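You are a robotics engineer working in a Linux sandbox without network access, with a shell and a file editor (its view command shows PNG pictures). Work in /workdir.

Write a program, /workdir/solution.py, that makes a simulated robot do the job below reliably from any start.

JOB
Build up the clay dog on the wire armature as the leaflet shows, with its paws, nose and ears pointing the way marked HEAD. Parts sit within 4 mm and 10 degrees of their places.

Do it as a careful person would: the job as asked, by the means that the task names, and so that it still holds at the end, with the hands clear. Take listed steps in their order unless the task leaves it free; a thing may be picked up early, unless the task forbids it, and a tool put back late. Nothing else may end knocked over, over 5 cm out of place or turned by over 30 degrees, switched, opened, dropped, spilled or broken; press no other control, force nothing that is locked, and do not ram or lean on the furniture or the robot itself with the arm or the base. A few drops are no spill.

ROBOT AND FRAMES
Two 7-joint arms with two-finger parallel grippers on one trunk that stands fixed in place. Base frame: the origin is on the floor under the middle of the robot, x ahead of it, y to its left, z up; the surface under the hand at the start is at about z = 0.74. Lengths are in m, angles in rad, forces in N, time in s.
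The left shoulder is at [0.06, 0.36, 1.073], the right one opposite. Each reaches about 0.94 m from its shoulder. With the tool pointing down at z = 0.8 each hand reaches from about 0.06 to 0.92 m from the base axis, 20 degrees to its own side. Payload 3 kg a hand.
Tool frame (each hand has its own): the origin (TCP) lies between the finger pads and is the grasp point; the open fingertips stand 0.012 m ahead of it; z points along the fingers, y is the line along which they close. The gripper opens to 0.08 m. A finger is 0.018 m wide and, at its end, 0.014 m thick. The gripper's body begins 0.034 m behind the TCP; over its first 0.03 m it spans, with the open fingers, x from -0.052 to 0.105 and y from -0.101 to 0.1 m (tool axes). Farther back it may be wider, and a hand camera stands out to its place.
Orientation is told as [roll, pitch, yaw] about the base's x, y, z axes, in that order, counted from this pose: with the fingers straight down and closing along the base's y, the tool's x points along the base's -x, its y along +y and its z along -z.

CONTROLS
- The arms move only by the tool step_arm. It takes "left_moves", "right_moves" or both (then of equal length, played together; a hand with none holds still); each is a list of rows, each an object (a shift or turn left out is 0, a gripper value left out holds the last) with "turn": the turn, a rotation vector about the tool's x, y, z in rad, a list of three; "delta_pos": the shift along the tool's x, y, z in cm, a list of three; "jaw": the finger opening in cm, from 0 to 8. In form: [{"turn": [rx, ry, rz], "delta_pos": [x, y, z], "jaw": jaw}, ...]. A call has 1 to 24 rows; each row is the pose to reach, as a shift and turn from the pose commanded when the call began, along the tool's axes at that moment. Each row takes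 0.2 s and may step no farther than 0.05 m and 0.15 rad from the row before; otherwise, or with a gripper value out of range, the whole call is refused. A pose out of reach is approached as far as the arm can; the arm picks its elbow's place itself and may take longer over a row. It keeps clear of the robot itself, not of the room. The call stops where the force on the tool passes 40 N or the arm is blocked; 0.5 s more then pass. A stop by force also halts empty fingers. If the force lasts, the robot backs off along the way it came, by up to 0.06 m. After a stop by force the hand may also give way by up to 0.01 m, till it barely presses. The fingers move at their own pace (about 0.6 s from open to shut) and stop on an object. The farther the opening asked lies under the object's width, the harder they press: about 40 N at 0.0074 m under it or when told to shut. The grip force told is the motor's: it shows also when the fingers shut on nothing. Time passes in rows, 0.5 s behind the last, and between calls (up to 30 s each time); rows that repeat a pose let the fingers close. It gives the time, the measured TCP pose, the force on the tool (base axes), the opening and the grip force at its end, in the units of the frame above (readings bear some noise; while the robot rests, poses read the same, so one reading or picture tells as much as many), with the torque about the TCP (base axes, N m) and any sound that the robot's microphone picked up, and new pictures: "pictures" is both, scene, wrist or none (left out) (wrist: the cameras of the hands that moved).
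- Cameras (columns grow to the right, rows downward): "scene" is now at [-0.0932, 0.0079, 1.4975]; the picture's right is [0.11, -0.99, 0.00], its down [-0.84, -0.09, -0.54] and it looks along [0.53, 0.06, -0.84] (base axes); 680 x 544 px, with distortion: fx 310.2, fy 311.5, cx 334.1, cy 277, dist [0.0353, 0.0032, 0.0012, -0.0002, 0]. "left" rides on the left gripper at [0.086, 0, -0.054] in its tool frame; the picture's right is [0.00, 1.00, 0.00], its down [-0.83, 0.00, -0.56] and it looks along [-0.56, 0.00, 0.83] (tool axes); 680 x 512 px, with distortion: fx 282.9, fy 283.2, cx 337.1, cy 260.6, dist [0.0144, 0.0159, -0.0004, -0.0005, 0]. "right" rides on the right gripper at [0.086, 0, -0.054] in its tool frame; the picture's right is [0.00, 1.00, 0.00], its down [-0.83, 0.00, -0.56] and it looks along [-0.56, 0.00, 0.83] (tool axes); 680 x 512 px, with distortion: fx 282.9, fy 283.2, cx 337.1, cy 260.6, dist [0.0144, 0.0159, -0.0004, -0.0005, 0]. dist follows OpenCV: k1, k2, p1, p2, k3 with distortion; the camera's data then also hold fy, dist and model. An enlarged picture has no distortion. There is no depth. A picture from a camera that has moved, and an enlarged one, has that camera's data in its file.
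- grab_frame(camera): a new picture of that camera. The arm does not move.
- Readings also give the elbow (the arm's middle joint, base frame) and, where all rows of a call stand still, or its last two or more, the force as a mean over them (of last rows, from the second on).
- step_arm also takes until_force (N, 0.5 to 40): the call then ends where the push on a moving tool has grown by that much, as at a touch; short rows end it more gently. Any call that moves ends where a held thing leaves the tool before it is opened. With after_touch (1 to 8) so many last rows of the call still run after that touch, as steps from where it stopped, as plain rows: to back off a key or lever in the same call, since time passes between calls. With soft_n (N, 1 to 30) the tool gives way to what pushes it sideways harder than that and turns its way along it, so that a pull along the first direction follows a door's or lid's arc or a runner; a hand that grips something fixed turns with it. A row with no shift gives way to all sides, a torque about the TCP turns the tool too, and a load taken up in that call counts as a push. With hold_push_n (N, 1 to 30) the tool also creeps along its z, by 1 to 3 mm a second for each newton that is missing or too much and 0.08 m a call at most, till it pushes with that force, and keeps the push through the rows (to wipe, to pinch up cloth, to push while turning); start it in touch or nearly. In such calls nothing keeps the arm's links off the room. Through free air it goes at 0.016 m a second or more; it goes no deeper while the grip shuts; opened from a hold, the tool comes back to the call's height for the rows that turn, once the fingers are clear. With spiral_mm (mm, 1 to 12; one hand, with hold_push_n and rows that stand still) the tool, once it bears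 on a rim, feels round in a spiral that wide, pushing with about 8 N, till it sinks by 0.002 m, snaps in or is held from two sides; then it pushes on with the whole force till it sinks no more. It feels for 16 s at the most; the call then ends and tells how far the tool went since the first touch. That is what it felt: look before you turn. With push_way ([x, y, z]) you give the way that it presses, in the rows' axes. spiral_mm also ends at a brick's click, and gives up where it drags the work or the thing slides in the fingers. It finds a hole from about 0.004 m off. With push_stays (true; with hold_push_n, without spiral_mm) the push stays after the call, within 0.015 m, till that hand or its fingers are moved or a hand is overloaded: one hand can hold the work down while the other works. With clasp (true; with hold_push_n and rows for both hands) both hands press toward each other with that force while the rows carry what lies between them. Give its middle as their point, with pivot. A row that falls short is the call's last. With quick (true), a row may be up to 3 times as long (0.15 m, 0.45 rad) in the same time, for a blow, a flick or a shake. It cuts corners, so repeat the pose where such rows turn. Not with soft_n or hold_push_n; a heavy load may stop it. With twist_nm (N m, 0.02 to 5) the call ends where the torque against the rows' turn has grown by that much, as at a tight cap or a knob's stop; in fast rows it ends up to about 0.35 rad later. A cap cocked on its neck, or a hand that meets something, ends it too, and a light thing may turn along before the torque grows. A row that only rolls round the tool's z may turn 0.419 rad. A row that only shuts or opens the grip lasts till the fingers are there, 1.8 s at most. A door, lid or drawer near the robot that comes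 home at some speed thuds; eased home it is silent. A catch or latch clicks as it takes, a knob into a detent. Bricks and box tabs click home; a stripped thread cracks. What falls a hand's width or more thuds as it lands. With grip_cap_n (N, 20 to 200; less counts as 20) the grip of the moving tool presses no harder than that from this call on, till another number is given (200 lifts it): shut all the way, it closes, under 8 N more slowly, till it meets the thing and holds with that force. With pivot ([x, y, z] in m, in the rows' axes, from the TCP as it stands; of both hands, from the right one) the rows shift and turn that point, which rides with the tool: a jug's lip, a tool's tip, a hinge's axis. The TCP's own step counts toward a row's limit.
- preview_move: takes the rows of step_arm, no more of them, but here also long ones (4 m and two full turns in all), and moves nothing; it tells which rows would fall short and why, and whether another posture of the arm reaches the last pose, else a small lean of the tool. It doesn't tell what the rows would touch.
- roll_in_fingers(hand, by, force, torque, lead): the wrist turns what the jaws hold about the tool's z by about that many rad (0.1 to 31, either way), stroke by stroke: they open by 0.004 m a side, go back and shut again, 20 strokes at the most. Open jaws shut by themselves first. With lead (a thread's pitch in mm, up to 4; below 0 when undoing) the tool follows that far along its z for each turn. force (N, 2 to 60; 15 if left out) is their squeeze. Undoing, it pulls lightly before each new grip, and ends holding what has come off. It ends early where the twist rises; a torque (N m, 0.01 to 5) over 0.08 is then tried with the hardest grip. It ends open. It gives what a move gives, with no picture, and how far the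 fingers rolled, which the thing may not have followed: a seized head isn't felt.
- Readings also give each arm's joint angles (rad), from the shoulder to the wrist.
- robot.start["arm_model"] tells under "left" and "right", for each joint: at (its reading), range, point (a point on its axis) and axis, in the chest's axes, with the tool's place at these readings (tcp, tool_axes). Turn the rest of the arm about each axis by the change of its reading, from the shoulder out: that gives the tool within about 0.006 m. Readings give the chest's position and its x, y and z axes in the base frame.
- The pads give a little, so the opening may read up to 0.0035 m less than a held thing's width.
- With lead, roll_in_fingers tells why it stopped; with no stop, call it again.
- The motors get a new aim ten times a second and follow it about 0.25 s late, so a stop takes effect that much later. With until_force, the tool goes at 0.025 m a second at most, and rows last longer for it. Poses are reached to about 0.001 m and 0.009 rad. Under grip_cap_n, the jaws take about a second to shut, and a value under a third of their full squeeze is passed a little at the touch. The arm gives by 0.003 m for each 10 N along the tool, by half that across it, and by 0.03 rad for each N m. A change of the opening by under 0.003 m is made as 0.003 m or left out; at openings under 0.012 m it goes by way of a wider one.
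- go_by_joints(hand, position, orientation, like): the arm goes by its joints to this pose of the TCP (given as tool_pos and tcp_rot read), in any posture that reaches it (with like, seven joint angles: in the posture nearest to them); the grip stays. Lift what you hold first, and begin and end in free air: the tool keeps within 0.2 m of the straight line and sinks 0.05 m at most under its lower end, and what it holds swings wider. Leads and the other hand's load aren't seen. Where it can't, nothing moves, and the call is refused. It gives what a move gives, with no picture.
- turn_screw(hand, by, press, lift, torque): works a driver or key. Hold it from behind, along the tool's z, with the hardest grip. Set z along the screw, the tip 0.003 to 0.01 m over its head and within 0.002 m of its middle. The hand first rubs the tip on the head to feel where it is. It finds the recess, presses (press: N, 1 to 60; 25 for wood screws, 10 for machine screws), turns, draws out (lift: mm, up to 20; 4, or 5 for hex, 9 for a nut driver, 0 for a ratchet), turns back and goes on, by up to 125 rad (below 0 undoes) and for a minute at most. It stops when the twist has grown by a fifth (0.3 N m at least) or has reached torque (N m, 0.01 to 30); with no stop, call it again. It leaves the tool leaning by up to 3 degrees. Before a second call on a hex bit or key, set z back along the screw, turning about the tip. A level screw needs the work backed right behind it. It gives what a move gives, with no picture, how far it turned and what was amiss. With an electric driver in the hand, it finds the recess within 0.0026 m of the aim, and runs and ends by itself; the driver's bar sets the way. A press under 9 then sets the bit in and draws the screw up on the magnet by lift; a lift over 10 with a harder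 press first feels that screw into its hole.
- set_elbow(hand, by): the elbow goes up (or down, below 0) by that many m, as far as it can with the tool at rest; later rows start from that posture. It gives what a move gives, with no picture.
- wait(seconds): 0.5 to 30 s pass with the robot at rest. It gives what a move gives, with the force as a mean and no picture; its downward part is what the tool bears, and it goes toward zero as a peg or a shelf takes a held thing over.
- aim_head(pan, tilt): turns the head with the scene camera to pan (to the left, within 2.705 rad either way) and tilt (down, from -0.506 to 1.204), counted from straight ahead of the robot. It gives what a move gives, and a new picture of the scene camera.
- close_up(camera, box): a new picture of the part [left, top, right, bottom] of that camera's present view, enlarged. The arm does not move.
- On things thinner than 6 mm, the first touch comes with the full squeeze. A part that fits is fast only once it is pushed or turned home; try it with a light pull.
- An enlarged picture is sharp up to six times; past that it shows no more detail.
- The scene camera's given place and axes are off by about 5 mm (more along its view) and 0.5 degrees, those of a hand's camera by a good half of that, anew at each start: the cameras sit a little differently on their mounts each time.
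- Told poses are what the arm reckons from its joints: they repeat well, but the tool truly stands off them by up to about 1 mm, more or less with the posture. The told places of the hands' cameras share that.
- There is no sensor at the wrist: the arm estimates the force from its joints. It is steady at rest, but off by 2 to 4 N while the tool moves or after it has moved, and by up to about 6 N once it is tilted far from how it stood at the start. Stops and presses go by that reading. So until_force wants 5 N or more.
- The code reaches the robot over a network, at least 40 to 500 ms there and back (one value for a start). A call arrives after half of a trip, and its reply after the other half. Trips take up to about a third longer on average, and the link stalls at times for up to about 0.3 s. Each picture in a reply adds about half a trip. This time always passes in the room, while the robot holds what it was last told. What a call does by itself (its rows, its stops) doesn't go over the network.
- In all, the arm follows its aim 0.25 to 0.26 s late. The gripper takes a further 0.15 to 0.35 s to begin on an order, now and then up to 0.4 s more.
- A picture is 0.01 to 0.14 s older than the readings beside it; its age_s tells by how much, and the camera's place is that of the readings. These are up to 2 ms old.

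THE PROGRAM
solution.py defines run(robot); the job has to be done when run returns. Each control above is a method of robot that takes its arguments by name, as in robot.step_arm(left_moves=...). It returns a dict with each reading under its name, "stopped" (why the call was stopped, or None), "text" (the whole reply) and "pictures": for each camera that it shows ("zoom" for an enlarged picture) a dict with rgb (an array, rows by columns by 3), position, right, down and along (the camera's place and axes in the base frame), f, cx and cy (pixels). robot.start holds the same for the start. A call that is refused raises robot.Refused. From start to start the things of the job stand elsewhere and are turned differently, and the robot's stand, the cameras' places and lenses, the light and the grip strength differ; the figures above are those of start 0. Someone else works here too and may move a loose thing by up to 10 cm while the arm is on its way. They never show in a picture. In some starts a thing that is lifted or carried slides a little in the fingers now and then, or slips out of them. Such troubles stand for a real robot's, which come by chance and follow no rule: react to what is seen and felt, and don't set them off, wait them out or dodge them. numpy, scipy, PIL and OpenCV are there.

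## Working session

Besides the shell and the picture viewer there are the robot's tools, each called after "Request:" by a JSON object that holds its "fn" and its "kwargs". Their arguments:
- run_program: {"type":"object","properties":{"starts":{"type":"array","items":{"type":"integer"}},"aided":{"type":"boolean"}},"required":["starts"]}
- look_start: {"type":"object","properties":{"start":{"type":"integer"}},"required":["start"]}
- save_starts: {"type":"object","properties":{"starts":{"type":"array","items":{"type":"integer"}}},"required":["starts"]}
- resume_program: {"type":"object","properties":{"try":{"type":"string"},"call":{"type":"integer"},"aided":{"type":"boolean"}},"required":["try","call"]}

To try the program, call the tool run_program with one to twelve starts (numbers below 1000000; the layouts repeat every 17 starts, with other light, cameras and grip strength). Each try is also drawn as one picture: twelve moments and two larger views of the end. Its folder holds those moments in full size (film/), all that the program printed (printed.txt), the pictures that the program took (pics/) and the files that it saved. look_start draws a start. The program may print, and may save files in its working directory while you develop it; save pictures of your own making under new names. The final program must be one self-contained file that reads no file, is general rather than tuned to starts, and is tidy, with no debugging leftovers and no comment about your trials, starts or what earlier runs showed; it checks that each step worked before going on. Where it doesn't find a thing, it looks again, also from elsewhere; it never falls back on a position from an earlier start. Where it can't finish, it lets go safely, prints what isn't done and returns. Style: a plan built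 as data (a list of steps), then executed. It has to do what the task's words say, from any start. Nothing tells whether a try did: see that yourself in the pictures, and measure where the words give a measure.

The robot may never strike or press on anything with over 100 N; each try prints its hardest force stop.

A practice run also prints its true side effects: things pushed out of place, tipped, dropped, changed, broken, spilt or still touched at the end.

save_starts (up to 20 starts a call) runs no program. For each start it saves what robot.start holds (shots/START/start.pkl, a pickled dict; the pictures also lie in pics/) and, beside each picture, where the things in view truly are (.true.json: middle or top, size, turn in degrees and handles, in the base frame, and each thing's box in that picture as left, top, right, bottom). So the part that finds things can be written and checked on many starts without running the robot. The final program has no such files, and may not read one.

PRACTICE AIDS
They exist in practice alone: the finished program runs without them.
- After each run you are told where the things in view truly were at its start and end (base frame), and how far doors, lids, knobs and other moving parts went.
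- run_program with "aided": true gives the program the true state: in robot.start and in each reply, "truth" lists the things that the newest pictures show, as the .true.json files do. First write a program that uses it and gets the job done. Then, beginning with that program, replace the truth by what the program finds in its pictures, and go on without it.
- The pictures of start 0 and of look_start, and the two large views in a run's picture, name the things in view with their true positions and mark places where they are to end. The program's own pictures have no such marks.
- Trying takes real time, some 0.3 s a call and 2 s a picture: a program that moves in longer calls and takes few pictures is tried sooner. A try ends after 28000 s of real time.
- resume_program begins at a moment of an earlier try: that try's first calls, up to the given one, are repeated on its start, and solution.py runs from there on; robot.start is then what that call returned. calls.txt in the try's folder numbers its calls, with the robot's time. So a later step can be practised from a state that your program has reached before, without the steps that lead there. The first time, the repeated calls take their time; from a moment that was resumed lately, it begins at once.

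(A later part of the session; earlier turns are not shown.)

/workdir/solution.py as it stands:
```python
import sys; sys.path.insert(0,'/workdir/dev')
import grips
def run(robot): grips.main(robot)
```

Request:
{"fn": "run_program", "kwargs": {"starts": [171,173,174,175,181,182,140,141,23,40]}}

```text
start 171: the program ran to its end; ended at 2260 s after 1303 calls; force stops 0; side effects: none; picture: runs/022_start171/film.png
truly, at the start (base frame, m): clay front paw middle [0.303, 0.361, 0.766], turned -6.0 degrees; clay front paw middle [0.368, 0.061, 0.766], turned 87.0 degrees; clay hind paw middle [0.606, -0.345, 0.779], turned 128.0 degrees; clay hind paw middle [0.557, -0.411, 0.767], turned 89.0 degrees; clay upper foreleg middle [0.615, -0.006, 0.764], turned 75.0 degrees; clay upper foreleg middle [0.501, 0.414, 0.75], turned 33.0 degrees; clay thigh middle [0.659, -0.248, 0.765], turned 81.0 degrees; clay thigh middle [0.422, -0.426, 0.765], turned -86.0 degrees; clay breast middle [0.617, 0.119, 0.776], turned -123.0 degrees; clay rump middle [0.564, -0.197, 0.783], turned -118.0 degrees; clay ribcage middle [0.357, -0.066, 0.773], turned -116.0 degrees; clay back strip middle [0.649, -0.099, 0.748], turned -114.0 degrees; clay neck middle [0.665, 0.267, 0.77], turned -171.0 degrees; clay tail middle [0.28, -0.21, 0.77], turned -152.0 degrees; clay head middle [0.413, 0.407, 0.759], turned -1.0 degrees; clay ear middle [0.3, 0.197, 0.755], turned 73.0 degrees
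truly, at the end (base frame, m): clay front paw middle [0.303, 0.361, 0.766], turned -6.0 degrees; clay front paw middle [0.368, 0.061, 0.766], turned 87.0 degrees; clay hind paw middle [0.544, 0.503, 0.749], turned 135.0 degrees; clay hind paw middle [0.557, -0.411, 0.767], turned 89.0 degrees; clay upper foreleg middle [0.615, -0.006, 0.764], turned 75.0 degrees; clay upper foreleg middle [0.348, 0.529, 0.75], turned 164.0 degrees; clay thigh middle [0.527, 0.208, 0.763], turned 97.0 degrees; clay thigh middle [0.658, 0.439, 0.751], turned -96.0 degrees; clay breast middle [0.617, 0.119, 0.776], turned -123.0 degrees; clay rump middle [0.564, -0.197, 0.783], turned -118.0 degrees; clay ribcage middle [0.357, -0.066, 0.773], turned -116.0 degrees; clay back strip middle [0.649, -0.099, 0.748], turned -114.0 degrees; clay neck middle [0.665, 0.267, 0.77], turned -171.0 degrees; clay tail middle [0.28, -0.21, 0.77], turned -152.0 degrees; clay head middle [0.413, 0.407, 0.759], turned -1.0 degrees; clay ear middle [0.3, 0.197, 0.755], turned 73.0 degrees
cycles 22 calls 1303

start 173: the program ran to its end; ended at 2372 s after 1235 calls; force stops 0; side effects: none; picture: runs/022_start173/film.png
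truly, at the start (base frame, m): clay front paw middle [0.385, -0.085, 0.766], turned 57.0 degrees; clay front paw middle [0.37, -0.003, 0.766], turned 167.0 degrees; clay hind paw middle [0.364, -0.313, 0.767], turned -112.0 degrees; clay hind paw middle [0.438, -0.175, 0.767], turned 157.0 degrees; clay upper foreleg middle [0.436, -0.122, 0.764], turned -162.0 degrees; clay upper foreleg middle [0.393, 0.344, 0.764], turned -149.0 degrees; clay thigh middle [0.722, -0.096, 0.765], turned -9.0 degrees; clay thigh middle [0.444, -0.41, 0.777], turned 68.0 degrees; clay breast middle [0.455, 0.39, 0.777], turned -43.0 degrees; clay rump middle [0.441, -0.494, 0.777], turned -163.0 degrees; clay ribcage middle [0.428, -0.297, 0.785], turned -93.0 degrees; clay back strip middle [0.716, -0.253, 0.748], turned -19.0 degrees; clay neck middle [0.506, 0.168, 0.782], turned -169.0 degrees; clay tail middle [0.637, -0.427, 0.782], turned 156.0 degrees; clay head middle [0.659, 0.238, 0.771], turned 57.0 degrees; clay ear middle [0.561, 0.21, 0.767], turned 84.0 degrees
truly, at the end (base frame, m): clay front paw middle [0.385, -0.085, 0.766], turned 57.0 degrees; clay front paw middle [0.37, -0.003, 0.766], turned 167.0 degrees; clay hind paw middle [0.364, -0.313, 0.767], turned -112.0 degrees; clay hind paw middle [0.706, 0.111, 0.767], turned 150.0 degrees; clay upper foreleg middle [0.409, 0.075, 0.75], turned -25.0 degrees; clay upper foreleg middle [0.393, 0.344, 0.764], turned -149.0 degrees; clay thigh middle [0.722, -0.096, 0.765], turned -9.0 degrees; clay thigh middle [0.444, -0.41, 0.777], turned 68.0 degrees; clay breast middle [0.455, 0.39, 0.777], turned -43.0 degrees; clay rump middle [0.441, -0.494, 0.777], turned -163.0 degrees; clay ribcage middle [0.428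, -0.297, 0.785], turned -93.0 degrees; clay back strip middle [0.716, -0.253, 0.748], turned -19.0 degrees; clay neck middle [0.601, 0.466, 0.77], turned -176.0 degrees; clay tail middle [0.637, -0.427, 0.782], turned 156.0 degrees; clay head middle [0.659, 0.238, 0.771], turned 57.0 degrees; clay ear middle [0.561, 0.21, 0.767], turned 84.0 degrees
cycles 22 calls 1235

start 174: the program ran to its end; ended at 2772 s after 1301 calls; force stops 0; side effects: none; picture: runs/022_start174/film.png
truly, at the start (base frame, m): clay front paw middle [0.363, 0.006, 0.766], turned -87.0 degrees; clay front paw middle [0.314, 0.028, 0.766], turned 81.0 degrees; clay hind paw middle [0.671, -0.043, 0.767], turned -92.0 degrees; clay hind paw middle [0.632, -0.088, 0.767], turned -71.0 degrees; clay upper foreleg middle [0.618, -0.014, 0.764], turned -13.0 degrees; clay upper foreleg middle [0.506, 0.423, 0.764], turned -116.0 degrees; clay thigh middle [0.488, -0.3, 0.777], turned 56.0 degrees; clay thigh middle [0.367, -0.075, 0.765], turned 161.0 degrees; clay breast middle [0.351, 0.091, 0.776], turned -169.0 degrees; clay rump middle [0.632, -0.271, 0.783], turned 7.0 degrees; clay ribcage middle [0.35, -0.297, 0.773], turned 114.0 degrees; clay back strip middle [0.656, -0.345, 0.76], turned 161.0 degrees; clay neck middle [0.642, 0.223, 0.77], turned -151.0 degrees; clay tail middle [0.548, -0.278, 0.782], turned -9.0 degrees; clay head middle [0.623, 0.336, 0.768], turned 41.0 degrees; clay ear middle [0.424, 0.373, 0.767], turned -157.0 degrees
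truly, at the end (base frame, m): clay front paw middle [0.363, 0.006, 0.766], turned -87.0 degrees; clay front paw middle [0.314, 0.028, 0.766], turned 81.0 degrees; clay hind paw middle [0.671, -0.043, 0.767], turned -92.0 degrees; clay hind paw middle [0.359, 0.495, 0.767], turned -70.0 degrees; clay upper foreleg middle [0.401, -0.446, 0.75], turned 23.0 degrees; clay upper foreleg middle [0.506, 0.423, 0.764], turned -116.0 degrees; clay thigh middle [0.488, -0.3, 0.777], turned 56.0 degrees; clay thigh middle [0.352, -0.101, 0.751], turned -18.0 degrees; clay breast middle [0.351, 0.091, 0.776], turned -169.0 degrees; clay rump middle [0.632, -0.271, 0.783], turned 7.0 degrees; clay ribcage middle [0.35, -0.297, 0.773], turned 114.0 degrees; clay back strip middle [0.656, -0.345, 0.76], turned 161.0 degrees; clay neck middle [0.642, 0.223, 0.77], turned -151.0 degrees; clay tail middle [0.548, -0.278, 0.782], turned -9.0 degrees; clay head middle [0.623, 0.336, 0.768], turned 41.0 degrees; clay ear middle [0.424, 0.373, 0.767], turned -157.0 degrees
cycles 22 calls 1301

start 175: the program ran to its end; ended at 2732 s after 1310 calls; force stops 0; side effects: none; picture: runs/022_start175/film.png
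truly, at the start (base frame, m): clay front paw middle [0.696, 0.171, 0.766], turned 130.0 degrees; clay front paw middle [0.351, 0.305, 0.766], turned 171.0 degrees; clay hind paw middle [0.368, -0.078, 0.767], turned -47.0 degrees; clay hind paw middle [0.36, -0.266, 0.749], turned 97.0 degrees; clay upper foreleg middle [0.635, 0.422, 0.776], turned -158.0 degrees; clay upper foreleg middle [0.565, 0.51, 0.764], turned -51.0 degrees; clay thigh middle [0.76, -0.149, 0.765], turned 80.0 degrees; clay thigh middle [0.392, -0.208, 0.75], turned 94.0 degrees; clay breast middle [0.346, 0.135, 0.776], turned -39.0 degrees; clay rump middle [0.408, 0.039, 0.771], turned 72.0 degrees; clay ribcage middle [0.484, -0.306, 0.773], turned 3.0 degrees; clay back strip middle [0.678, -0.303, 0.76], turned 171.0 degrees; clay neck middle [0.387, 0.398, 0.77], turned -171.0 degrees; clay tail middle [0.364, -0.127, 0.77], turned 20.0 degrees; clay head middle [0.416, 0.515, 0.759], turned 43.0 degrees; clay ear middle [0.614, 0.464, 0.767], turned -129.0 degrees
truly, at the end (base frame, m): clay front paw middle [0.696, 0.171, 0.766], turned 130.0 degrees; clay front paw middle [0.351, 0.305, 0.766], turned 171.0 degrees; clay hind paw middle [0.368, -0.078, 0.767], turned -47.0 degrees; clay hind paw middle [0.642, -0.445, 0.749], turned 145.0 degrees; clay upper foreleg middle [0.782, -0.074, 0.75], turned -4.0 degrees; clay upper foreleg middle [0.565, 0.51, 0.764], turned -51.0 degrees; clay thigh middle [0.54, -0.469, 0.751], turned -143.0 degrees; clay thigh middle [0.406, -0.448, 0.75], turned 92.0 degrees; clay breast middle [0.346, 0.135, 0.776], turned -39.0 degrees; clay rump middle [0.408, 0.039, 0.771], turned 72.0 degrees; clay ribcage middle [0.482, -0.305,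 0.773], turned 6.0 degrees; clay back strip middle [0.678, -0.303, 0.76], turned 171.0 degrees; clay neck middle [0.387, 0.398, 0.77], turned -171.0 degrees; clay tail middle [0.364, -0.127, 0.77], turned 20.0 degrees; clay head middle [0.416, 0.515, 0.759], turned 43.0 degrees; clay ear middle [0.614, 0.464, 0.767], turned -129.0 degrees
cycles 22 calls 1310

start 181: the program ran to its end; ended at 2479 s after 1348 calls; force stops 0; side effects: none; picture: runs/022_start181/film.png
truly, at the start (base frame, m): clay front paw middle [0.496, -0.09, 0.766], turned 166.0 degrees; clay front paw middle [0.481, 0.052, 0.766], turned 37.0 degrees; clay hind paw middle [0.446, -0.105, 0.767], turned -78.0 degrees; clay hind paw middle [0.493, -0.262, 0.779], turned 68.0 degrees; clay upper foreleg middle [0.744, 0.257, 0.776], turned 140.0 degrees; clay upper foreleg middle [0.493, 0.198, 0.764], turned -25.0 degrees; clay thigh middle [0.638, -0.357, 0.751], turned -1.0 degrees; clay thigh middle [0.538, 0.021, 0.765], turned 2.0 degrees; clay breast middle [0.765, 0.164, 0.776], turned -27.0 degrees; clay rump middle [0.52, -0.392, 0.771], turned -159.0 degrees; clay ribcage middle [0.753, -0.082, 0.773], turned -102.0 degrees; clay back strip middle [0.656, -0.319, 0.76], turned -81.0 degrees; clay neck middle [0.675, 0.47, 0.776], turned 109.0 degrees; clay tail middle [0.478, -0.013, 0.77], turned -58.0 degrees; clay head middle [0.626, 0.264, 0.771], turned -179.0 degrees; clay ear middle [0.608, 0.443, 0.767], turned 144.0 degrees
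truly, at the end (base frame, m): clay front paw middle [0.496, -0.09, 0.766], turned 166.0 degrees; clay front paw middle [0.481, 0.052, 0.766], turned 37.0 degrees; clay hind paw middle [0.501, 0.53, 0.767], turned -174.0 degrees; clay hind paw middle [0.493, -0.262, 0.779], turned 68.0 degrees; clay upper foreleg middle [0.744, 0.257, 0.776], turned 140.0 degrees; clay upper foreleg middle [0.612, -0.496, 0.75], turned -51.0 degrees; clay thigh middle [0.638, -0.357, 0.751], turned -1.0 degrees; clay thigh middle [0.538, 0.021, 0.765], turned 2.0 degrees; clay breast middle [0.765, 0.164, 0.776], turned -27.0 degrees; clay rump middle [0.52, -0.392, 0.771], turned -159.0 degrees; clay ribcage middle [0.753, -0.082, 0.773], turned -102.0 degrees; clay back strip middle [0.656, -0.319, 0.76], turned -81.0 degrees; clay neck middle [0.499, 0.171, 0.755], turned 166.0 degrees; clay tail middle [0.478, -0.013, 0.77], turned -58.0 degrees; clay head middle [0.626, 0.264, 0.771], turned -179.0 degrees; clay ear middle [0.608, 0.443, 0.767], turned 144.0 degrees
cycles 22 calls 1348

start 182: the program ran to its end; ended at 2091 s after 1185 calls; force stops 0; side effects: none; picture: runs/022_start182/film.png
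truly, at the start (base frame, m): clay front paw middle [0.432, 0.091, 0.766], turned 142.0 degrees; clay front paw middle [0.408, 0.185, 0.766], turned -13.0 degrees; clay hind paw middle [0.513, -0.139, 0.767], turned -164.0 degrees; clay hind paw middle [0.398, -0.18, 0.767], turned 155.0 degrees; clay upper foreleg middle [0.519, 0.369, 0.776], turned 173.0 degrees; clay upper foreleg middle [0.587, 0.175, 0.776], turned 126.0 degrees; clay thigh middle [0.489, -0.409, 0.765], turned -89.0 degrees; clay thigh middle [0.715, -0.021, 0.765], turned 83.0 degrees; clay breast middle [0.452, -0.057, 0.776], turned -141.0 degrees; clay rump middle [0.764, -0.171, 0.771], turned 30.0 degrees; clay ribcage middle [0.573, -0.318, 0.785], turned -126.0 degrees; clay back strip middle [0.697, -0.315, 0.76], turned -74.0 degrees; clay neck middle [0.381, 0.35, 0.755], turned 75.0 degrees; clay tail middle [0.643, -0.418, 0.77], turned -24.0 degrees; clay head middle [0.724, 0.279, 0.769], turned -39.0 degrees; clay ear middle [0.52, 0.138, 0.755], turned 111.0 degrees
truly, at the end (base frame, m): clay front paw middle [0.432, 0.091, 0.766], turned 142.0 degrees; clay front paw middle [0.408, 0.185, 0.766], turned -13.0 degrees; clay hind paw middle [0.48, 0.034, 0.748], turned 121.0 degrees; clay hind paw middle [0.398, -0.18, 0.767], turned 155.0 degrees; clay upper foreleg middle [0.572, -0.531, 0.75], turned -22.0 degrees; clay upper foreleg middle [0.45, 0.493, 0.764], turned -139.0 degrees; clay thigh middle [0.489, -0.409, 0.765], turned -89.0 degrees; clay thigh middle [0.598, 0.517, 0.751], turned 178.0 degrees; clay breast middle [0.452, -0.057, 0.776], turned -141.0 degrees; clay rump middle [0.764, -0.171, 0.771], turned 30.0 degrees; clay ribcage middle [0.573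, -0.318, 0.785], turned -126.0 degrees; clay back strip middle [0.697, -0.315, 0.76], turned -74.0 degrees; clay neck middle [0.381, 0.35, 0.755], turned 75.0 degrees; clay tail middle [0.643, -0.418, 0.77], turned -24.0 degrees; clay head middle [0.724, 0.279, 0.769], turned -39.0 degrees; clay ear middle [0.52, 0.138, 0.755], turned 111.0 degrees
cycles 22 calls 1185

start 140: the program ran to its end; ended at 2274 s after 1302 calls; force stops 2, the hardest at 69 N; side effects: cd foreleg1 on the floor; picture: runs/022_start140/film.png
truly, at the start (base frame, m): clay front paw middle [0.363, 0.006, 0.766], turned -87.0 degrees; clay front paw middle [0.314, 0.028, 0.766], turned 81.0 degrees; clay hind paw middle [0.671, -0.043, 0.767], turned -92.0 degrees; clay hind paw middle [0.632, -0.088, 0.767], turned -71.0 degrees; clay upper foreleg middle [0.618, -0.014, 0.764], turned -13.0 degrees; clay upper foreleg middle [0.506, 0.423, 0.764], turned -117.0 degrees; clay thigh middle [0.488, -0.3, 0.777], turned 56.0 degrees; clay thigh middle [0.367, -0.075, 0.765], turned 161.0 degrees; clay breast middle [0.351, 0.091, 0.776], turned -169.0 degrees; clay rump middle [0.632, -0.271, 0.783], turned 7.0 degrees; clay ribcage middle [0.35, -0.297, 0.773], turned 114.0 degrees; clay back strip middle [0.656, -0.345, 0.76], turned 161.0 degrees; clay neck middle [0.642, 0.223, 0.77], turned -151.0 degrees; clay tail middle [0.548, -0.278, 0.782], turned -9.0 degrees; clay head middle [0.624, 0.336, 0.768], turned 41.0 degrees; clay ear middle [0.424, 0.373, 0.767], turned -157.0 degrees
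truly, at the end (base frame, m): clay front paw middle [0.29, -0.062, 0.749], turned 78.0 degrees; clay front paw middle [0.232, -0.316, 0.009], turned 163.0 degrees; clay hind paw middle [0.671, -0.043, 0.767], turned -92.0 degrees; clay hind paw middle [0.364, 0.494, 0.748], turned 127.0 degrees; clay upper foreleg middle [0.349, -0.157, 0.75], turned -106.0 degrees; clay upper foreleg middle [0.506, 0.423, 0.764], turned -117.0 degrees; clay thigh middle [0.363, -0.092, 0.75], turned 120.0 degrees; clay thigh middle [0.186, -0.117, 0.057], turned -8.0 degrees; clay breast middle [0.34, 0.117, 0.776], turned 130.0 degrees; clay rump middle [0.632, -0.271, 0.783], turned 7.0 degrees; clay ribcage middle [0.35, -0.297, 0.773], turned 114.0 degrees; clay back strip middle [0.656, -0.345, 0.76], turned 161.0 degrees; clay neck middle [0.642, 0.223, 0.77], turned -151.0 degrees; clay tail middle [0.548, -0.278, 0.782], turned -9.0 degrees; clay head middle [0.624, 0.336, 0.768], turned 41.0 degrees; clay ear middle [0.424, 0.373, 0.767], turned -157.0 degrees
cycles 22 calls 1302

start 141: the program ran to its end; ended at 2514 s after 1322 calls; force stops 0; side effects: none; picture: runs/022_start141/film.png
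truly, at the start (base frame, m): clay front paw middle [0.696, 0.171, 0.766], turned 130.0 degrees; clay front paw middle [0.351, 0.305, 0.766], turned 171.0 degrees; clay hind paw middle [0.368, -0.078, 0.767], turned -47.0 degrees; clay hind paw middle [0.36, -0.266, 0.749], turned 97.0 degrees; clay upper foreleg middle [0.635, 0.422, 0.776], turned -158.0 degrees; clay upper foreleg middle [0.565, 0.51, 0.764], turned -51.0 degrees; clay thigh middle [0.76, -0.149, 0.765], turned 80.0 degrees; clay thigh middle [0.392, -0.208, 0.75], turned 94.0 degrees; clay breast middle [0.346, 0.135, 0.776], turned -39.0 degrees; clay rump middle [0.408, 0.039, 0.771], turned 72.0 degrees; clay ribcage middle [0.484, -0.306, 0.773], turned 3.0 degrees; clay back strip middle [0.678, -0.303, 0.76], turned 171.0 degrees; clay neck middle [0.387, 0.398, 0.77], turned -171.0 degrees; clay tail middle [0.364, -0.127, 0.77], turned 20.0 degrees; clay head middle [0.416, 0.515, 0.759], turned 43.0 degrees; clay ear middle [0.614, 0.464, 0.767], turned -129.0 degrees
truly, at the end (base frame, m): clay front paw middle [0.696, 0.171, 0.766], turned 130.0 degrees; clay front paw middle [0.351, 0.305, 0.766], turned 171.0 degrees; clay hind paw middle [0.368, -0.078, 0.767], turned -47.0 degrees; clay hind paw middle [0.397, -0.451, 0.749], turned 15.0 degrees; clay upper foreleg middle [0.606, -0.426, 0.75], turned -2.0 degrees; clay upper foreleg middle [0.565, 0.51, 0.764], turned -51.0 degrees; clay thigh middle [0.76, -0.149, 0.765], turned 80.0 degrees; clay thigh middle [0.489, -0.458, 0.75], turned 95.0 degrees; clay breast middle [0.346, 0.135, 0.776], turned -39.0 degrees; clay rump middle [0.408, 0.039, 0.771], turned 72.0 degrees; clay ribcage middle [0.484, -0.306, 0.773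], turned 3.0 degrees; clay back strip middle [0.678, -0.303, 0.76], turned 171.0 degrees; clay neck middle [0.387, 0.398, 0.77], turned -171.0 degrees; clay tail middle [0.364, -0.127, 0.77], turned 20.0 degrees; clay head middle [0.416, 0.515, 0.759], turned 43.0 degrees; clay ear middle [0.614, 0.464, 0.767], turned -129.0 degrees
cycles 22 calls 1322

start 23: the program ran to its end; ended at 2347 s after 1292 calls; force stops 3, the hardest at 83 N; side effects: none; picture: runs/022_start23/film.png
truly, at the start (base frame, m): clay front paw middle [0.228, -0.145, 0.766], turned -37.0 degrees; clay front paw middle [0.315, 0.356, 0.766], turned -8.0 degrees; clay hind paw middle [0.477, -0.347, 0.779], turned 63.0 degrees; clay hind paw middle [0.412, -0.385, 0.779], turned -33.0 degrees; clay upper foreleg middle [0.557, 0.138, 0.776], turned -94.0 degrees; clay upper foreleg middle [0.233, 0.063, 0.764], turned 54.0 degrees; clay thigh middle [0.36, -0.434, 0.765], turned 75.0 degrees; clay thigh middle [0.423, -0.466, 0.765], turned -94.0 degrees; clay breast middle [0.458, 0.149, 0.788], turned -92.0 degrees; clay rump middle [0.601, -0.086, 0.771], turned 38.0 degrees; clay ribcage middle [0.622, -0.288, 0.773], turned 147.0 degrees; clay back strip middle [0.553, -0.401, 0.76], turned 8.0 degrees; clay neck middle [0.42, 0.285, 0.782], turned -73.0 degrees; clay tail middle [0.307, -0.365, 0.782], turned 77.0 degrees; clay head middle [0.328, -0.041, 0.759], turned 79.0 degrees; clay ear middle [0.493, 0.266, 0.767], turned -9.0 degrees
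truly, at the end (base frame, m): clay front paw middle [0.228, -0.145, 0.766], turned -37.0 degrees; clay front paw middle [0.315, 0.356, 0.766], turned -8.0 degrees; clay hind paw middle [0.433, 0.445, 0.748], turned 169.0 degrees; clay hind paw middle [0.412, -0.385, 0.779], turned -33.0 degrees; clay upper foreleg middle [0.375, 0.496, 0.75], turned 125.0 degrees; clay upper foreleg middle [0.233, 0.063, 0.764], turned 54.0 degrees; clay thigh middle [0.491, 0.486, 0.75], turned -122.0 degrees; clay thigh middle [0.423, -0.466, 0.765], turned -94.0 degrees; clay breast middle [0.458, 0.149, 0.788], turned -92.0 degrees; clay rump middle [0.601, -0.086, 0.771], turned 38.0 degrees; clay ribcage middle [0.622, -0.288, 0.773], turned 147.0 degrees; clay back strip middle [0.553, -0.401, 0.76], turned 8.0 degrees; clay neck middle [0.42, 0.285, 0.782], turned -73.0 degrees; clay tail middle [0.307, -0.365, 0.782], turned 77.0 degrees; clay head middle [0.328, -0.041, 0.759], turned 79.0 degrees; clay ear middle [0.493, 0.266, 0.767], turned -9.0 degrees
cycles 22 calls 1292

start 40: the program ran to its end; ended at 2692 s after 1358 calls; force stops 0; side effects: none; picture: runs/022_start40/film.png
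truly, at the start (base frame, m): clay front paw middle [0.228, -0.145, 0.766], turned -37.0 degrees; clay front paw middle [0.315, 0.356, 0.766], turned -8.0 degrees; clay hind paw middle [0.477, -0.347, 0.779], turned 63.0 degrees; clay hind paw middle [0.412, -0.385, 0.779], turned -33.0 degrees; clay upper foreleg middle [0.557, 0.138, 0.776], turned -94.0 degrees; clay upper foreleg middle [0.233, 0.063, 0.764], turned 54.0 degrees; clay thigh middle [0.36, -0.434, 0.765], turned 75.0 degrees; clay thigh middle [0.423, -0.466, 0.765], turned -94.0 degrees; clay breast middle [0.458, 0.149, 0.788], turned -92.0 degrees; clay rump middle [0.601, -0.086, 0.771], turned 38.0 degrees; clay ribcage middle [0.622, -0.288, 0.773], turned 147.0 degrees; clay back strip middle [0.553, -0.401, 0.76], turned 8.0 degrees; clay neck middle [0.42, 0.285, 0.782], turned -73.0 degrees; clay tail middle [0.307, -0.365, 0.782], turned 77.0 degrees; clay head middle [0.328, -0.041, 0.759], turned 79.0 degrees; clay ear middle [0.493, 0.266, 0.767], turned -9.0 degrees
truly, at the end (base frame, m): clay front paw middle [0.228, -0.145, 0.766], turned -37.0 degrees; clay front paw middle [0.315, 0.356, 0.766], turned -8.0 degrees; clay hind paw middle [0.521, 0.369, 0.748], turned 153.0 degrees; clay hind paw middle [0.412, -0.385, 0.779], turned -33.0 degrees; clay upper foreleg middle [0.591, 0.123, 0.75], turned 79.0 degrees; clay upper foreleg middle [0.233, 0.063, 0.764], turned 54.0 degrees; clay thigh middle [0.42, 0.446, 0.75], turned -128.0 degrees; clay thigh middle [0.423, -0.466, 0.765], turned -94.0 degrees; clay breast middle [0.458, 0.149, 0.788], turned -92.0 degrees; clay rump middle [0.601, -0.086, 0.771], turned 38.0 degrees; clay ribcage middle [0.622, -0.288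, 0.773], turned 147.0 degrees; clay back strip middle [0.553, -0.401, 0.76], turned 8.0 degrees; clay neck middle [0.856, 0.602, 0.757], turned -139.0 degrees; clay tail middle [0.307, -0.365, 0.782], turned 77.0 degrees; clay head middle [0.328, -0.041, 0.759], turned 79.0 degrees; clay ear middle [0.493, 0.266, 0.767], turned -9.0 degrees
cycles 22 calls 1358
```

```bash
cd /workdir && cp dev/clean_021.py solution.py && for s in 140 23; do echo "== $s"; grep -n -B7 -A3 "STOP" runs/022_start$s/log.txt | cut -c1-235 | head -70; done
```

```text
== 140
1-192 269s c15 move upper foreleg stage 11.5 l w30 | (0.617 -0.015) up  0 tilt-30 roll -0 az-125 c0.7 drop0 | (0.358 0.522) up 88 tilt+58 roll +7 az -86 c2.9 drop12
2-199 283s c15 grasp 29.6 28.0 [0.1, 0.1, 0.0, 0.2, 0.0, 0.1]
3-211 303s c16 measure upper foreleg left [-0.4, -1.4, -0.1, 0.3, -1.0, -0.3] 0.96
4:216 315s c16   STOP step_arm stopped in row 2 (left hand): the force on the tool passed its limit at 69 N (the readings are from after the  
5-224 334s c16 TROUBLE the left hand did not get there: stopped in row 2 (left hand): the force on the tool passed its limit at 69 N (the readings are from after the stop); the commanded pose is now the measured one
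6-240 354s c18 move upper foreleg stage 9.0 l w30 | (0.616 -0.014) up  0 tilt-30 roll -0 az-125 c0.0 drop0 | (0.358 0.522) up 88 tilt+58 roll +7 az -86 c2.7 drop11
7-248 373s c18 grasp 29.6 28.3 [0.1, 0.1, -0.0, 0.8, -0.7, -0.3]
8-260 394s c18 measure upper foreleg left [-0.0, -0.5, -0.3, -0.1, -0.2, -0.3] 0.97
9:264 405s c18   STOP step_arm stopped in row 2 (left hand): the force on the tool passed its limit at 52 N (the readings are from after the  
10-272 424s c18 TROUBLE the left hand did not get there: stopped in row 2 (left hand): the force on the tool passed its limit at 52 N (the readings are from after the stop); the commanded pose is now the measured one
11-288 444s c21 move upper foreleg stage 8.6 l w30 | (0.616 -0.015) up  0 tilt-30 roll -0 az-124 c0.0 drop0 | (0.358 0.522) up 88 tilt+58 roll +7 az -86 c1.9 drop8
12-296 462s c21 grasp 29.7 28.0 [-0.0, -0.0, 0.1, 0.7, 0.5, -0.7]
--
55-695 1190s c51 move thigh stage 8.6 l w39 | (0.364 -0.074) up  0 tilt+60 roll+15 az-109 c0.0 drop0 | (0.329 -0.085) up 80 tilt-16 roll-12 az 164 c2.0 drop5
56-703 1214s c51 grasp 39.2 39.5 [0.1, 0.4, -0.2, -0.3, 0.1, -0.3]
57-715 1235s c51 measure thigh left [0.2, 0.8, -0.6, 0.7, 1.0, -0.9] 0.92
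58-719 1245s c51  hover [-0.1, -0.1, 0.0, -0.3, -0.1, 0.2]
59-720 1246s c51  peck -2.4 [0.8, 1.5, -0.9]
60-740 1275s c53 move thigh stage 8.4 l w40 | (0.328 -0.086) up 79 tilt-19 roll -3 az 147 c0.0 drop0 | (0.345 -0.104) up  0 tilt+60 roll +0 az-120 c0.3 drop1
61-748 1295s c53 grasp 40.1 37.1 [0.3, 0.2, 0.2, 0.1, 0.6, -0.7]
62:751 1301s c53   STOP go_by_joints stopped (left hand): the held thing left the tool; the commanded pose is now the measured one THUD
63:752 1303s c53   STOP step_arm None THUD
64-754 1306s c53 TROUBLE the left arm was stopped on its way: stopped (left hand): the held thing left the tool; the commanded pose is now the measured one
65-786 1348s c54 lost thigh
66-802 1371s c57 move upper foreleg stage 8.5 l w30 | (0.385 -0.188) up 86 tilt-26 roll +6 az -24 c0.0 drop0 | (0.360 -0.024) up  0 tilt+60 roll +0 az-165 c0.0 drop0
--
75-883 1531s c61  hover [0.0, -0.2, -0.3, 0.4, -0.0, -0.5]
76-884 1532s c61  peck -0.3 [0.2, 1.4, 0.4]
77-904 1562s c62 move upper foreleg stage 13.4 r w31 | (0.340 -0.135) up 86 tilt-26 roll+12 az 112 c0.7 drop0 | (0.351 -0.160) up  0 tilt+60 roll +0 az 100 c0.0 drop0
78-911 1575s c62 grasp 30.8 29.0 [0.1, -0.0, 0.1, -0.5, 0.2, 0.3]
79-923 1595s c63 measure upper foreleg right [0.6, -0.3, -1.2, 0.5, -0.4, 0.4] 0.96
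80-934 1612s c63 measure upper foreleg right [-0.0, -0.1, -0.1, 0.1, 0.1, 0.1] 0.96
81-938 1623s c63  hover [-0.1, -0.0, 0.0, 0.2, -0.3, -0.8]
82:939 1624s c63   STOP step_arm stopped in row 3 (right hand): the force on the tool changed by as much as was asked; the commanded pose now l 
83-939 1624s c63  peck -0.4 [0.3, -0.4, 1.6]
84-959 1652s c65 move upper foreleg stage 8.7 l w31 | (0.351 -0.161) up  0 tilt-45 roll +0 az-101 c0.0 drop0 | (0.361 -0.135) up 84 tilt+39 roll+11 az-112 c0.9 drop4
85-966 1667s c65 grasp 31.2 29.4 [0.3, -0.0, 0.3, 0.1, 0.0, -0.0]
== 23
1-192 276s c18 move upper foreleg stage 13.6 l w30 | (0.558 0.140) up  0 tilt-30 roll+15 az  26 c0.0 drop0 | (0.507 0.390) up 86 tilt+56 roll +1 az 101 c2.2 drop9
2-199 299s c18 grasp 30.1 27.7 [0.1, 0.2, -0.1, -0.6, 0.1, 0.5]
3-211 319s c19 measure upper foreleg left [5.2, -7.1, -39.2, 1.8, 5.3, -2.0] 0.53
4:215 335s c19   STOP step_arm stopped in row 15 (left hand): the force on the tool changed by as much as was asked; the commanded pose now l 
5-219 342s c19 TROUBLE the upper foreleg sits badly in the fingers
6-235 364s c23 move upper foreleg stage 10.1 l w32 | (0.551 0.147) up  0 tilt-30 roll-15 az -42 c0.0 drop0 | (0.364 0.488) up 84 tilt+49 roll+16 az   1 c1.1 drop5
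7-243 384s c23 grasp 32.1 30.2 [0.2, -0.1, -0.1, 0.8, -0.2, 0.0]
--
61-744 1342s c68  peck -3.5 [1.9, 1.7, -0.6]
62-764 1374s c73 move thigh stage 6.1 l w53 | (0.348 -0.135) up 86 tilt +6 roll +5 az-105 c0.0 drop0 | (0.467 0.492) up 82 tilt+45 roll +6 az  71 c0.8 drop3
63-771 1392s c73 grasp 52.6 52.0 [-0.0, -0.3, 0.0, 0.3, 0.3, 0.2]
64-783 1414s c73 measure thigh left [-0.4, -0.4, 1.8, 1.3, -0.4, -0.4] 0.93
65-794 1432s c73 measure thigh left [-0.1, -0.1, 0.0, -0.1, -0.3, -0.0] 0.93
66-798 1442s c73  hover [-0.2, -0.1, 0.3, -0.1, 0.5, -0.1]
67-799 1443s c73  peck -1.5 [-0.6, -1.2, -0.2]
68:810 1460s c74   STOP go_by_joints stopped (left hand): the force on the tool passed its limit at 83 N (the readings are from after the stop); th 
69-817 1471s c76 move thigh stage 6.7 l w53 | (0.470 0.491) up 86 tilt +6 roll +2 az  70 c0.0 drop0 | (0.468 0.495) up 82 tilt+45 roll +5 az  68 c0.1 drop1
70-825 1491s c76 grasp 52.5 52.2 [0.1, 0.3, 0.3, 0.3, 1.0, 0.0]
71-837 1512s c77 measure thigh left [0.2, 0.0, 2.1, -0.8, 0.2, -0.2] 0.92
72-848 1529s c77 measure thigh left [0.2, 0.0, -0.0, -0.0, -0.1, 0.0] 0.94
73-852 1539s c77  hover [-0.2, 0.2, -0.1, 0.1, 0.8, 0.1]
74-853 1540s c77  peck -0.5 [-3.4, -1.0, 3.2]
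75:864 1557s c77   STOP go_by_joints stopped (left hand): the force on the tool passed its limit at 70 N (the readings are from after the stop); th 
76-871 1568s c79 move thigh stage 2.9 l w52 | (0.467 0.496) up 82 tilt+10 roll +1 az  48 c0.0 drop0 | (0.468 0.495) up 82 tilt+14 roll -1 az  48 c0.0 drop0
77-879 1587s c79 grasp 52.2 51.7 [-0.1, -0.1, -0.2, -0.4, 0.2, -1.0]
78-891 1608s c80 measure thigh left [-0.2, -0.1, -0.6, -1.2, -0.6, -0.6] 0.93
79-902 1627s c80 measure thigh left [-0.1, -0.0, -0.0, -0.1, -0.1, -0.0] 0.93
80-906 1637s c80  hover [-0.0, -0.1, 0.5, -0.1, -1.3, 0.2]
81-907 1638s c80  peck -0.5 [-3.0, -2.5, 3.7]
82:918 1655s c80   STOP go_by_joints stopped (left hand): the force on the tool passed its limit at 77 N (the readings are from after the stop); th 
83-925 1666s c82 move thigh stage 1.8 l w52 | (0.468 0.496) up 82 tilt+10 roll +1 az  47 c0.0 drop0 | (0.468 0.495) up 82 tilt+14 roll -1 az  47 c0.0 drop0
84-933 1684s c82 grasp 52.2 51.7 [-0.2, 0.1, -0.4, -0.2, -0.2, -0.1]
85-945 1704s c82 measure thigh left [-0.4, -0.2, -0.2, -1.1, -0.6, -0.6] 0.93
--
87-960 1732s c82  hover [-0.0, -0.1, -0.2, -0.1, -0.3, -0.9]
88-961 1733s c82  peck -0.4 [-2.2, 0.4, 4.6]
89-981 1765s c84 move upper foreleg stage 10.4 l w29 | (0.473 0.401) up 85 tilt-25 roll +2 az-146 c0.0 drop0 | (0.525 0.370) up  0 tilt+60 roll +0 az 122 c0.0 drop0
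90-989 1785s c84 grasp 29.0 28.1 [-0.2, 0.0, -0.2, -0.0, -0.1, -0.6]
91-1001 1805s c85 measure upper foreleg left [-0.1, 0.6, 1.1, -0.5, 0.5, -1.3] 0.97
92-1012 1823s c85 measure upper foreleg left [-0.1, -0.0, -0.1, -0.1, -0.4, -0.0] 0.97
93-1017 1838s c85  hover [0.1, 0.2, -0.2, -0.4, -0.3, 0.1]
94:1018 1840s c85   STOP step_arm stopped in row 3 (left hand): the force on the tool changed by as much as was asked; the commanded pose now li 
95-1018 1840s c85  peck -0.6 [0.5, -0.6, 0.2]
96-1038 1870s c87 move upper foreleg stage 12.8 r w25 | (0.527 0.371) up  0 tilt-45 roll +0 az  10 c0.0 drop0 | (0.303 -0.114) up 86 tilt+41 roll+15 az -49 c0.2 drop1
97-1045 1887s c87 grasp 24.7 23.6 [0.1, -0.1, -0.1, 0.6, 0.0, -0.6]
```

```bash
cd /workdir && grep -h -c STOP runs/022_*/log.txt | tr '\n' ' '; echo; grep -E "STOP|TROUBLE|lost|no move|Error| T " runs/022_*/log.txt | sed 's/runs.022_start//; s/.log.txt//' | cut -c1-170
```

```text
5 0 11 2 2 4 1 2 5 11 
140:216 315s c16   STOP step_arm stopped in row 2 (left hand): the force on the tool passed its limit at 69 N (the readings are from after the  
140:224 334s c16 TROUBLE the left hand did not get there: stopped in row 2 (left hand): the force on the tool passed its limit at 69 N (the readings are from after the st
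140:264 405s c18   STOP step_arm stopped in row 2 (left hand): the force on the tool passed its limit at 52 N (the readings are from after the  
140:272 424s c18 TROUBLE the left hand did not get there: stopped in row 2 (left hand): the force on the tool passed its limit at 52 N (the readings are from after the st
140:751 1301s c53   STOP go_by_joints stopped (left hand): the held thing left the tool; the commanded pose is now the measured one THUD
140:752 1303s c53   STOP step_arm None THUD
140:754 1306s c53 TROUBLE the left arm was stopped on its way: stopped (left hand): the held thing left the tool; the commanded pose is now the measured one
140:786 1348s c54 lost thigh
140:939 1624s c63   STOP step_arm stopped in row 3 (right hand): the force on the tool changed by as much as was asked; the commanded pose now l 
141:714 1335s c44 TROUBLE the left hand did not get there: out of reach
171:328 523s c19   STOP step_arm stopped in row 3 (left hand): the force on the tool changed by as much as was asked; the commanded pose now li 
171:431 709s c25   STOP step_arm stopped in row 3 (left hand): the force on the tool changed by as much as was asked; the commanded pose now li 
171:489 815s c29   STOP step_arm stopped in row 4 (left hand): the force on the tool changed by as much as was asked; the commanded pose now li 
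171:515 861s c32   STOP step_arm stopped in row 1 (right hand): the held thing left the tool; the commanded pose is now the measured one 
171:518 864s c32 TROUBLE the fingers missed the hind paw
171:712 1214s c47   STOP step_arm stopped in row 5 (left hand): the held thing left the tool; the commanded pose is now the measured one THUD
171:716 1221s c47 TROUBLE the thigh slipped
171:767 1322s c54   STOP step_arm stopped in row 3 (right hand): the force on the tool changed by as much as was asked; the commanded pose now l 
171:810 1395s c56   STOP wait None THUD
171:812 1396s c56   STOP go_by_joints stopped (left hand): the held thing left the tool; the commanded pose is now the measured one 
171:815 1400s c56 TROUBLE the left arm was stopped on its way: stopped (left hand): the held thing left the tool; the commanded pose is now the measured one
171:1032 1774s c72   STOP step_arm stopped in row 1 (left hand): the held thing left the tool; the commanded pose is now the measured one 
171:1036 1780s c72 TROUBLE the upper foreleg slipped
171:1097 1888s c76 TROUBLE the left hand did not get there: out of reach
171:1151 1978s c82   STOP step_arm stopped in row 3 (left hand): the force on the tool changed by as much as was asked; the commanded pose now li 
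171:1207 2080s c84   STOP step_arm stopped in row 3 (left hand): the force on the tool changed by as much as was asked; the commanded pose now li 
171:1257 2175s c86 TROUBLE the upper foreleg sits badly in the fingers
173:201 330s c19 TROUBLE the fingers missed the upper foreleg
173:228 381s c21 TROUBLE the fingers missed the upper foreleg
173:590 1111s c52 TROUBLE the left hand did not get there: out of reach
173:613 1156s c54   STOP step_arm stopped in row 1 (left hand): the arm was blocked (forearm on something outside); the commanded pose is now th 
173:613 1156s c54 TROUBLE the left hand did not get there: stopped in row 1 (left hand): the arm was blocked (forearm on something outside); the commanded pose is now the
173:630 1182s c61 no move thigh
173:712 1348s c70 TROUBLE the fingers missed the upper foreleg
173:811 1543s c76   STOP step_arm stopped in row 3 (right hand): the force on the tool changed by as much as was asked; the commanded pose now l 
173:933 1772s c87 no move thigh
174:378 746s c28 TROUBLE the upper foreleg sits badly in the fingers
174:678 1406s c45   STOP step_arm stopped in row 3 (left hand): the force on the tool changed by as much as was asked; the commanded pose now li 
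174:723 1510s c48   STOP step_arm stopped in row 16 (left hand): the force on the tool changed by as much as was asked; the commanded pose now l 
174:727 1518s c48 TROUBLE the thigh sits badly in the fingers
175:324 627s c22   STOP step_arm stopped in row 3 (right hand): the force on the tool changed by as much as was asked; the commanded pose now l 
175:626 1285s c51 TROUBLE the fingers missed the hind paw
175:702 1450s c60 TROUBLE the left hand did not get there: out of reach
175:1024 2137s c82   STOP step_arm stopped in row 3 (right hand): the force on the tool changed by as much as was asked; the commanded pose now l 
175:1217 2544s c91   STOP go_by_joints stopped (right hand): the held thing left the tool; the commanded pose is now the measured one THUD
175:1220 2548s c91 TROUBLE the right arm was stopped on its way: stopped (right hand): the held thing left the tool; the commanded pose is now the measured one
175:1253 2608s c93 lost upper foreleg
175:1305 2721s c100   STOP step_arm stopped in row 4 (right hand): the force on the tool changed by as much as was asked; the commanded pose now l 
181:703 1262s c54 no move thigh
181:812 1474s c62   STOP step_arm stopped in row 3 (right hand): the force on the tool changed by as much as was asked; the commanded pose now l 
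181:1032 1877s c77 no move thigh
182:201 296s c16 TROUBLE the fingers missed the upper foreleg
182:246 383s c19 TROUBLE the upper foreleg sits badly in the fingers
182:731 1261s c52   STOP step_arm stopped in row 3 (left hand): the held thing left the tool; the commanded pose is now the measured one 
182:735 1267s c52 TROUBLE the thigh slipped
182:817 1416s c56 TROUBLE the fingers missed the thigh
182:889 1550s c59 TROUBLE the fingers missed the thigh
182:985 1733s c64   STOP step_arm stopped in row 16 (right hand): the force on the tool changed by as much as was asked; the commanded pose now  
182:989 1740s c64 TROUBLE the upper foreleg sits badly in the fingers
182:1015 1785s c65 TROUBLE the fingers missed the upper foreleg
23:215 335s c19   STOP step_arm stopped in row 15 (left hand): the force on the tool changed by as much as was asked; the commanded pose now l 
23:219 342s c19 TROUBLE the upper foreleg sits badly in the fingers
23:530 924s c38 TROUBLE the left hand did not get there: out of reach
23:703 1253s c54 TROUBLE the fingers missed the thigh
23:810 1460s c74   STOP go_by_joints stopped (left hand): the force on the tool passed its limit at 83 N (the readings are from after the stop); th 
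23:864 1557s c77   STOP go_by_joints stopped (left hand): the force on the tool passed its limit at 70 N (the readings are from after the stop); th 
23:918 1655s c80   STOP go_by_joints stopped (left hand): the force on the tool passed its limit at 77 N (the readings are from after the stop); th 
23:1018 1840s c85   STOP step_arm stopped in row 3 (left hand): the force on the tool changed by as much as was asked; the commanded pose now li 
40:202 340s c16 TROUBLE the fingers missed the upper foreleg
40:219 371s c21 no move upper foreleg
40:316 581s c26   STOP step_arm stopped in row 3 (left hand): the force on the tool changed by as much as was asked; the commanded pose now li 
40:518 999s c43   STOP step_arm stopped in row 3 (left hand): the force on the tool changed by as much as was asked; the commanded pose now li 
40:674 1314s c52   STOP step_arm stopped in row 3 (left hand): the force on the tool changed by as much as was asked; the commanded pose now li 
40:750 1462s c58 no move upper foreleg
40:901 1771s c64   STOP step_arm stopped in row 3 (left hand): the force on the tool changed by as much as was asked; the commanded pose now li 
40:1058 2097s c76   STOP step_arm stopped in row 4 (left hand): the force on the tool changed by as much as was asked; the commanded pose now li 
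40:1102 2188s c81   STOP step_arm stopped in row 2 (left hand): the arm was blocked; the commanded pose is now the measured one 
40:1103 2189s c81   STOP go_by_joints stopped (left hand): the arm was blocked; the commanded pose is now the measured one 
40:1104 2190s c81   STOP step_arm None THUD
40:1106 2193s c81   STOP step_arm stopped in row 2 (left hand): the arm was blocked; the commanded pose is now the measured one 
40:1106 2193s c81 TROUBLE the left hand did not get there: stopped in row 2 (left hand): the arm was blocked; the commanded pose is now the measured one
40:1138 2245s c82 lost neck
40:1154 2271s c85 no move upper foreleg
40:1205 2381s c87   STOP step_arm stopped in row 3 (left hand): the force on the tool changed by as much as was asked; the commanded pose now li 
40:1307 2589s c93   STOP step_arm stopped in row 3 (left hand): the force on the tool changed by as much as was asked; the commanded pose now li 
```

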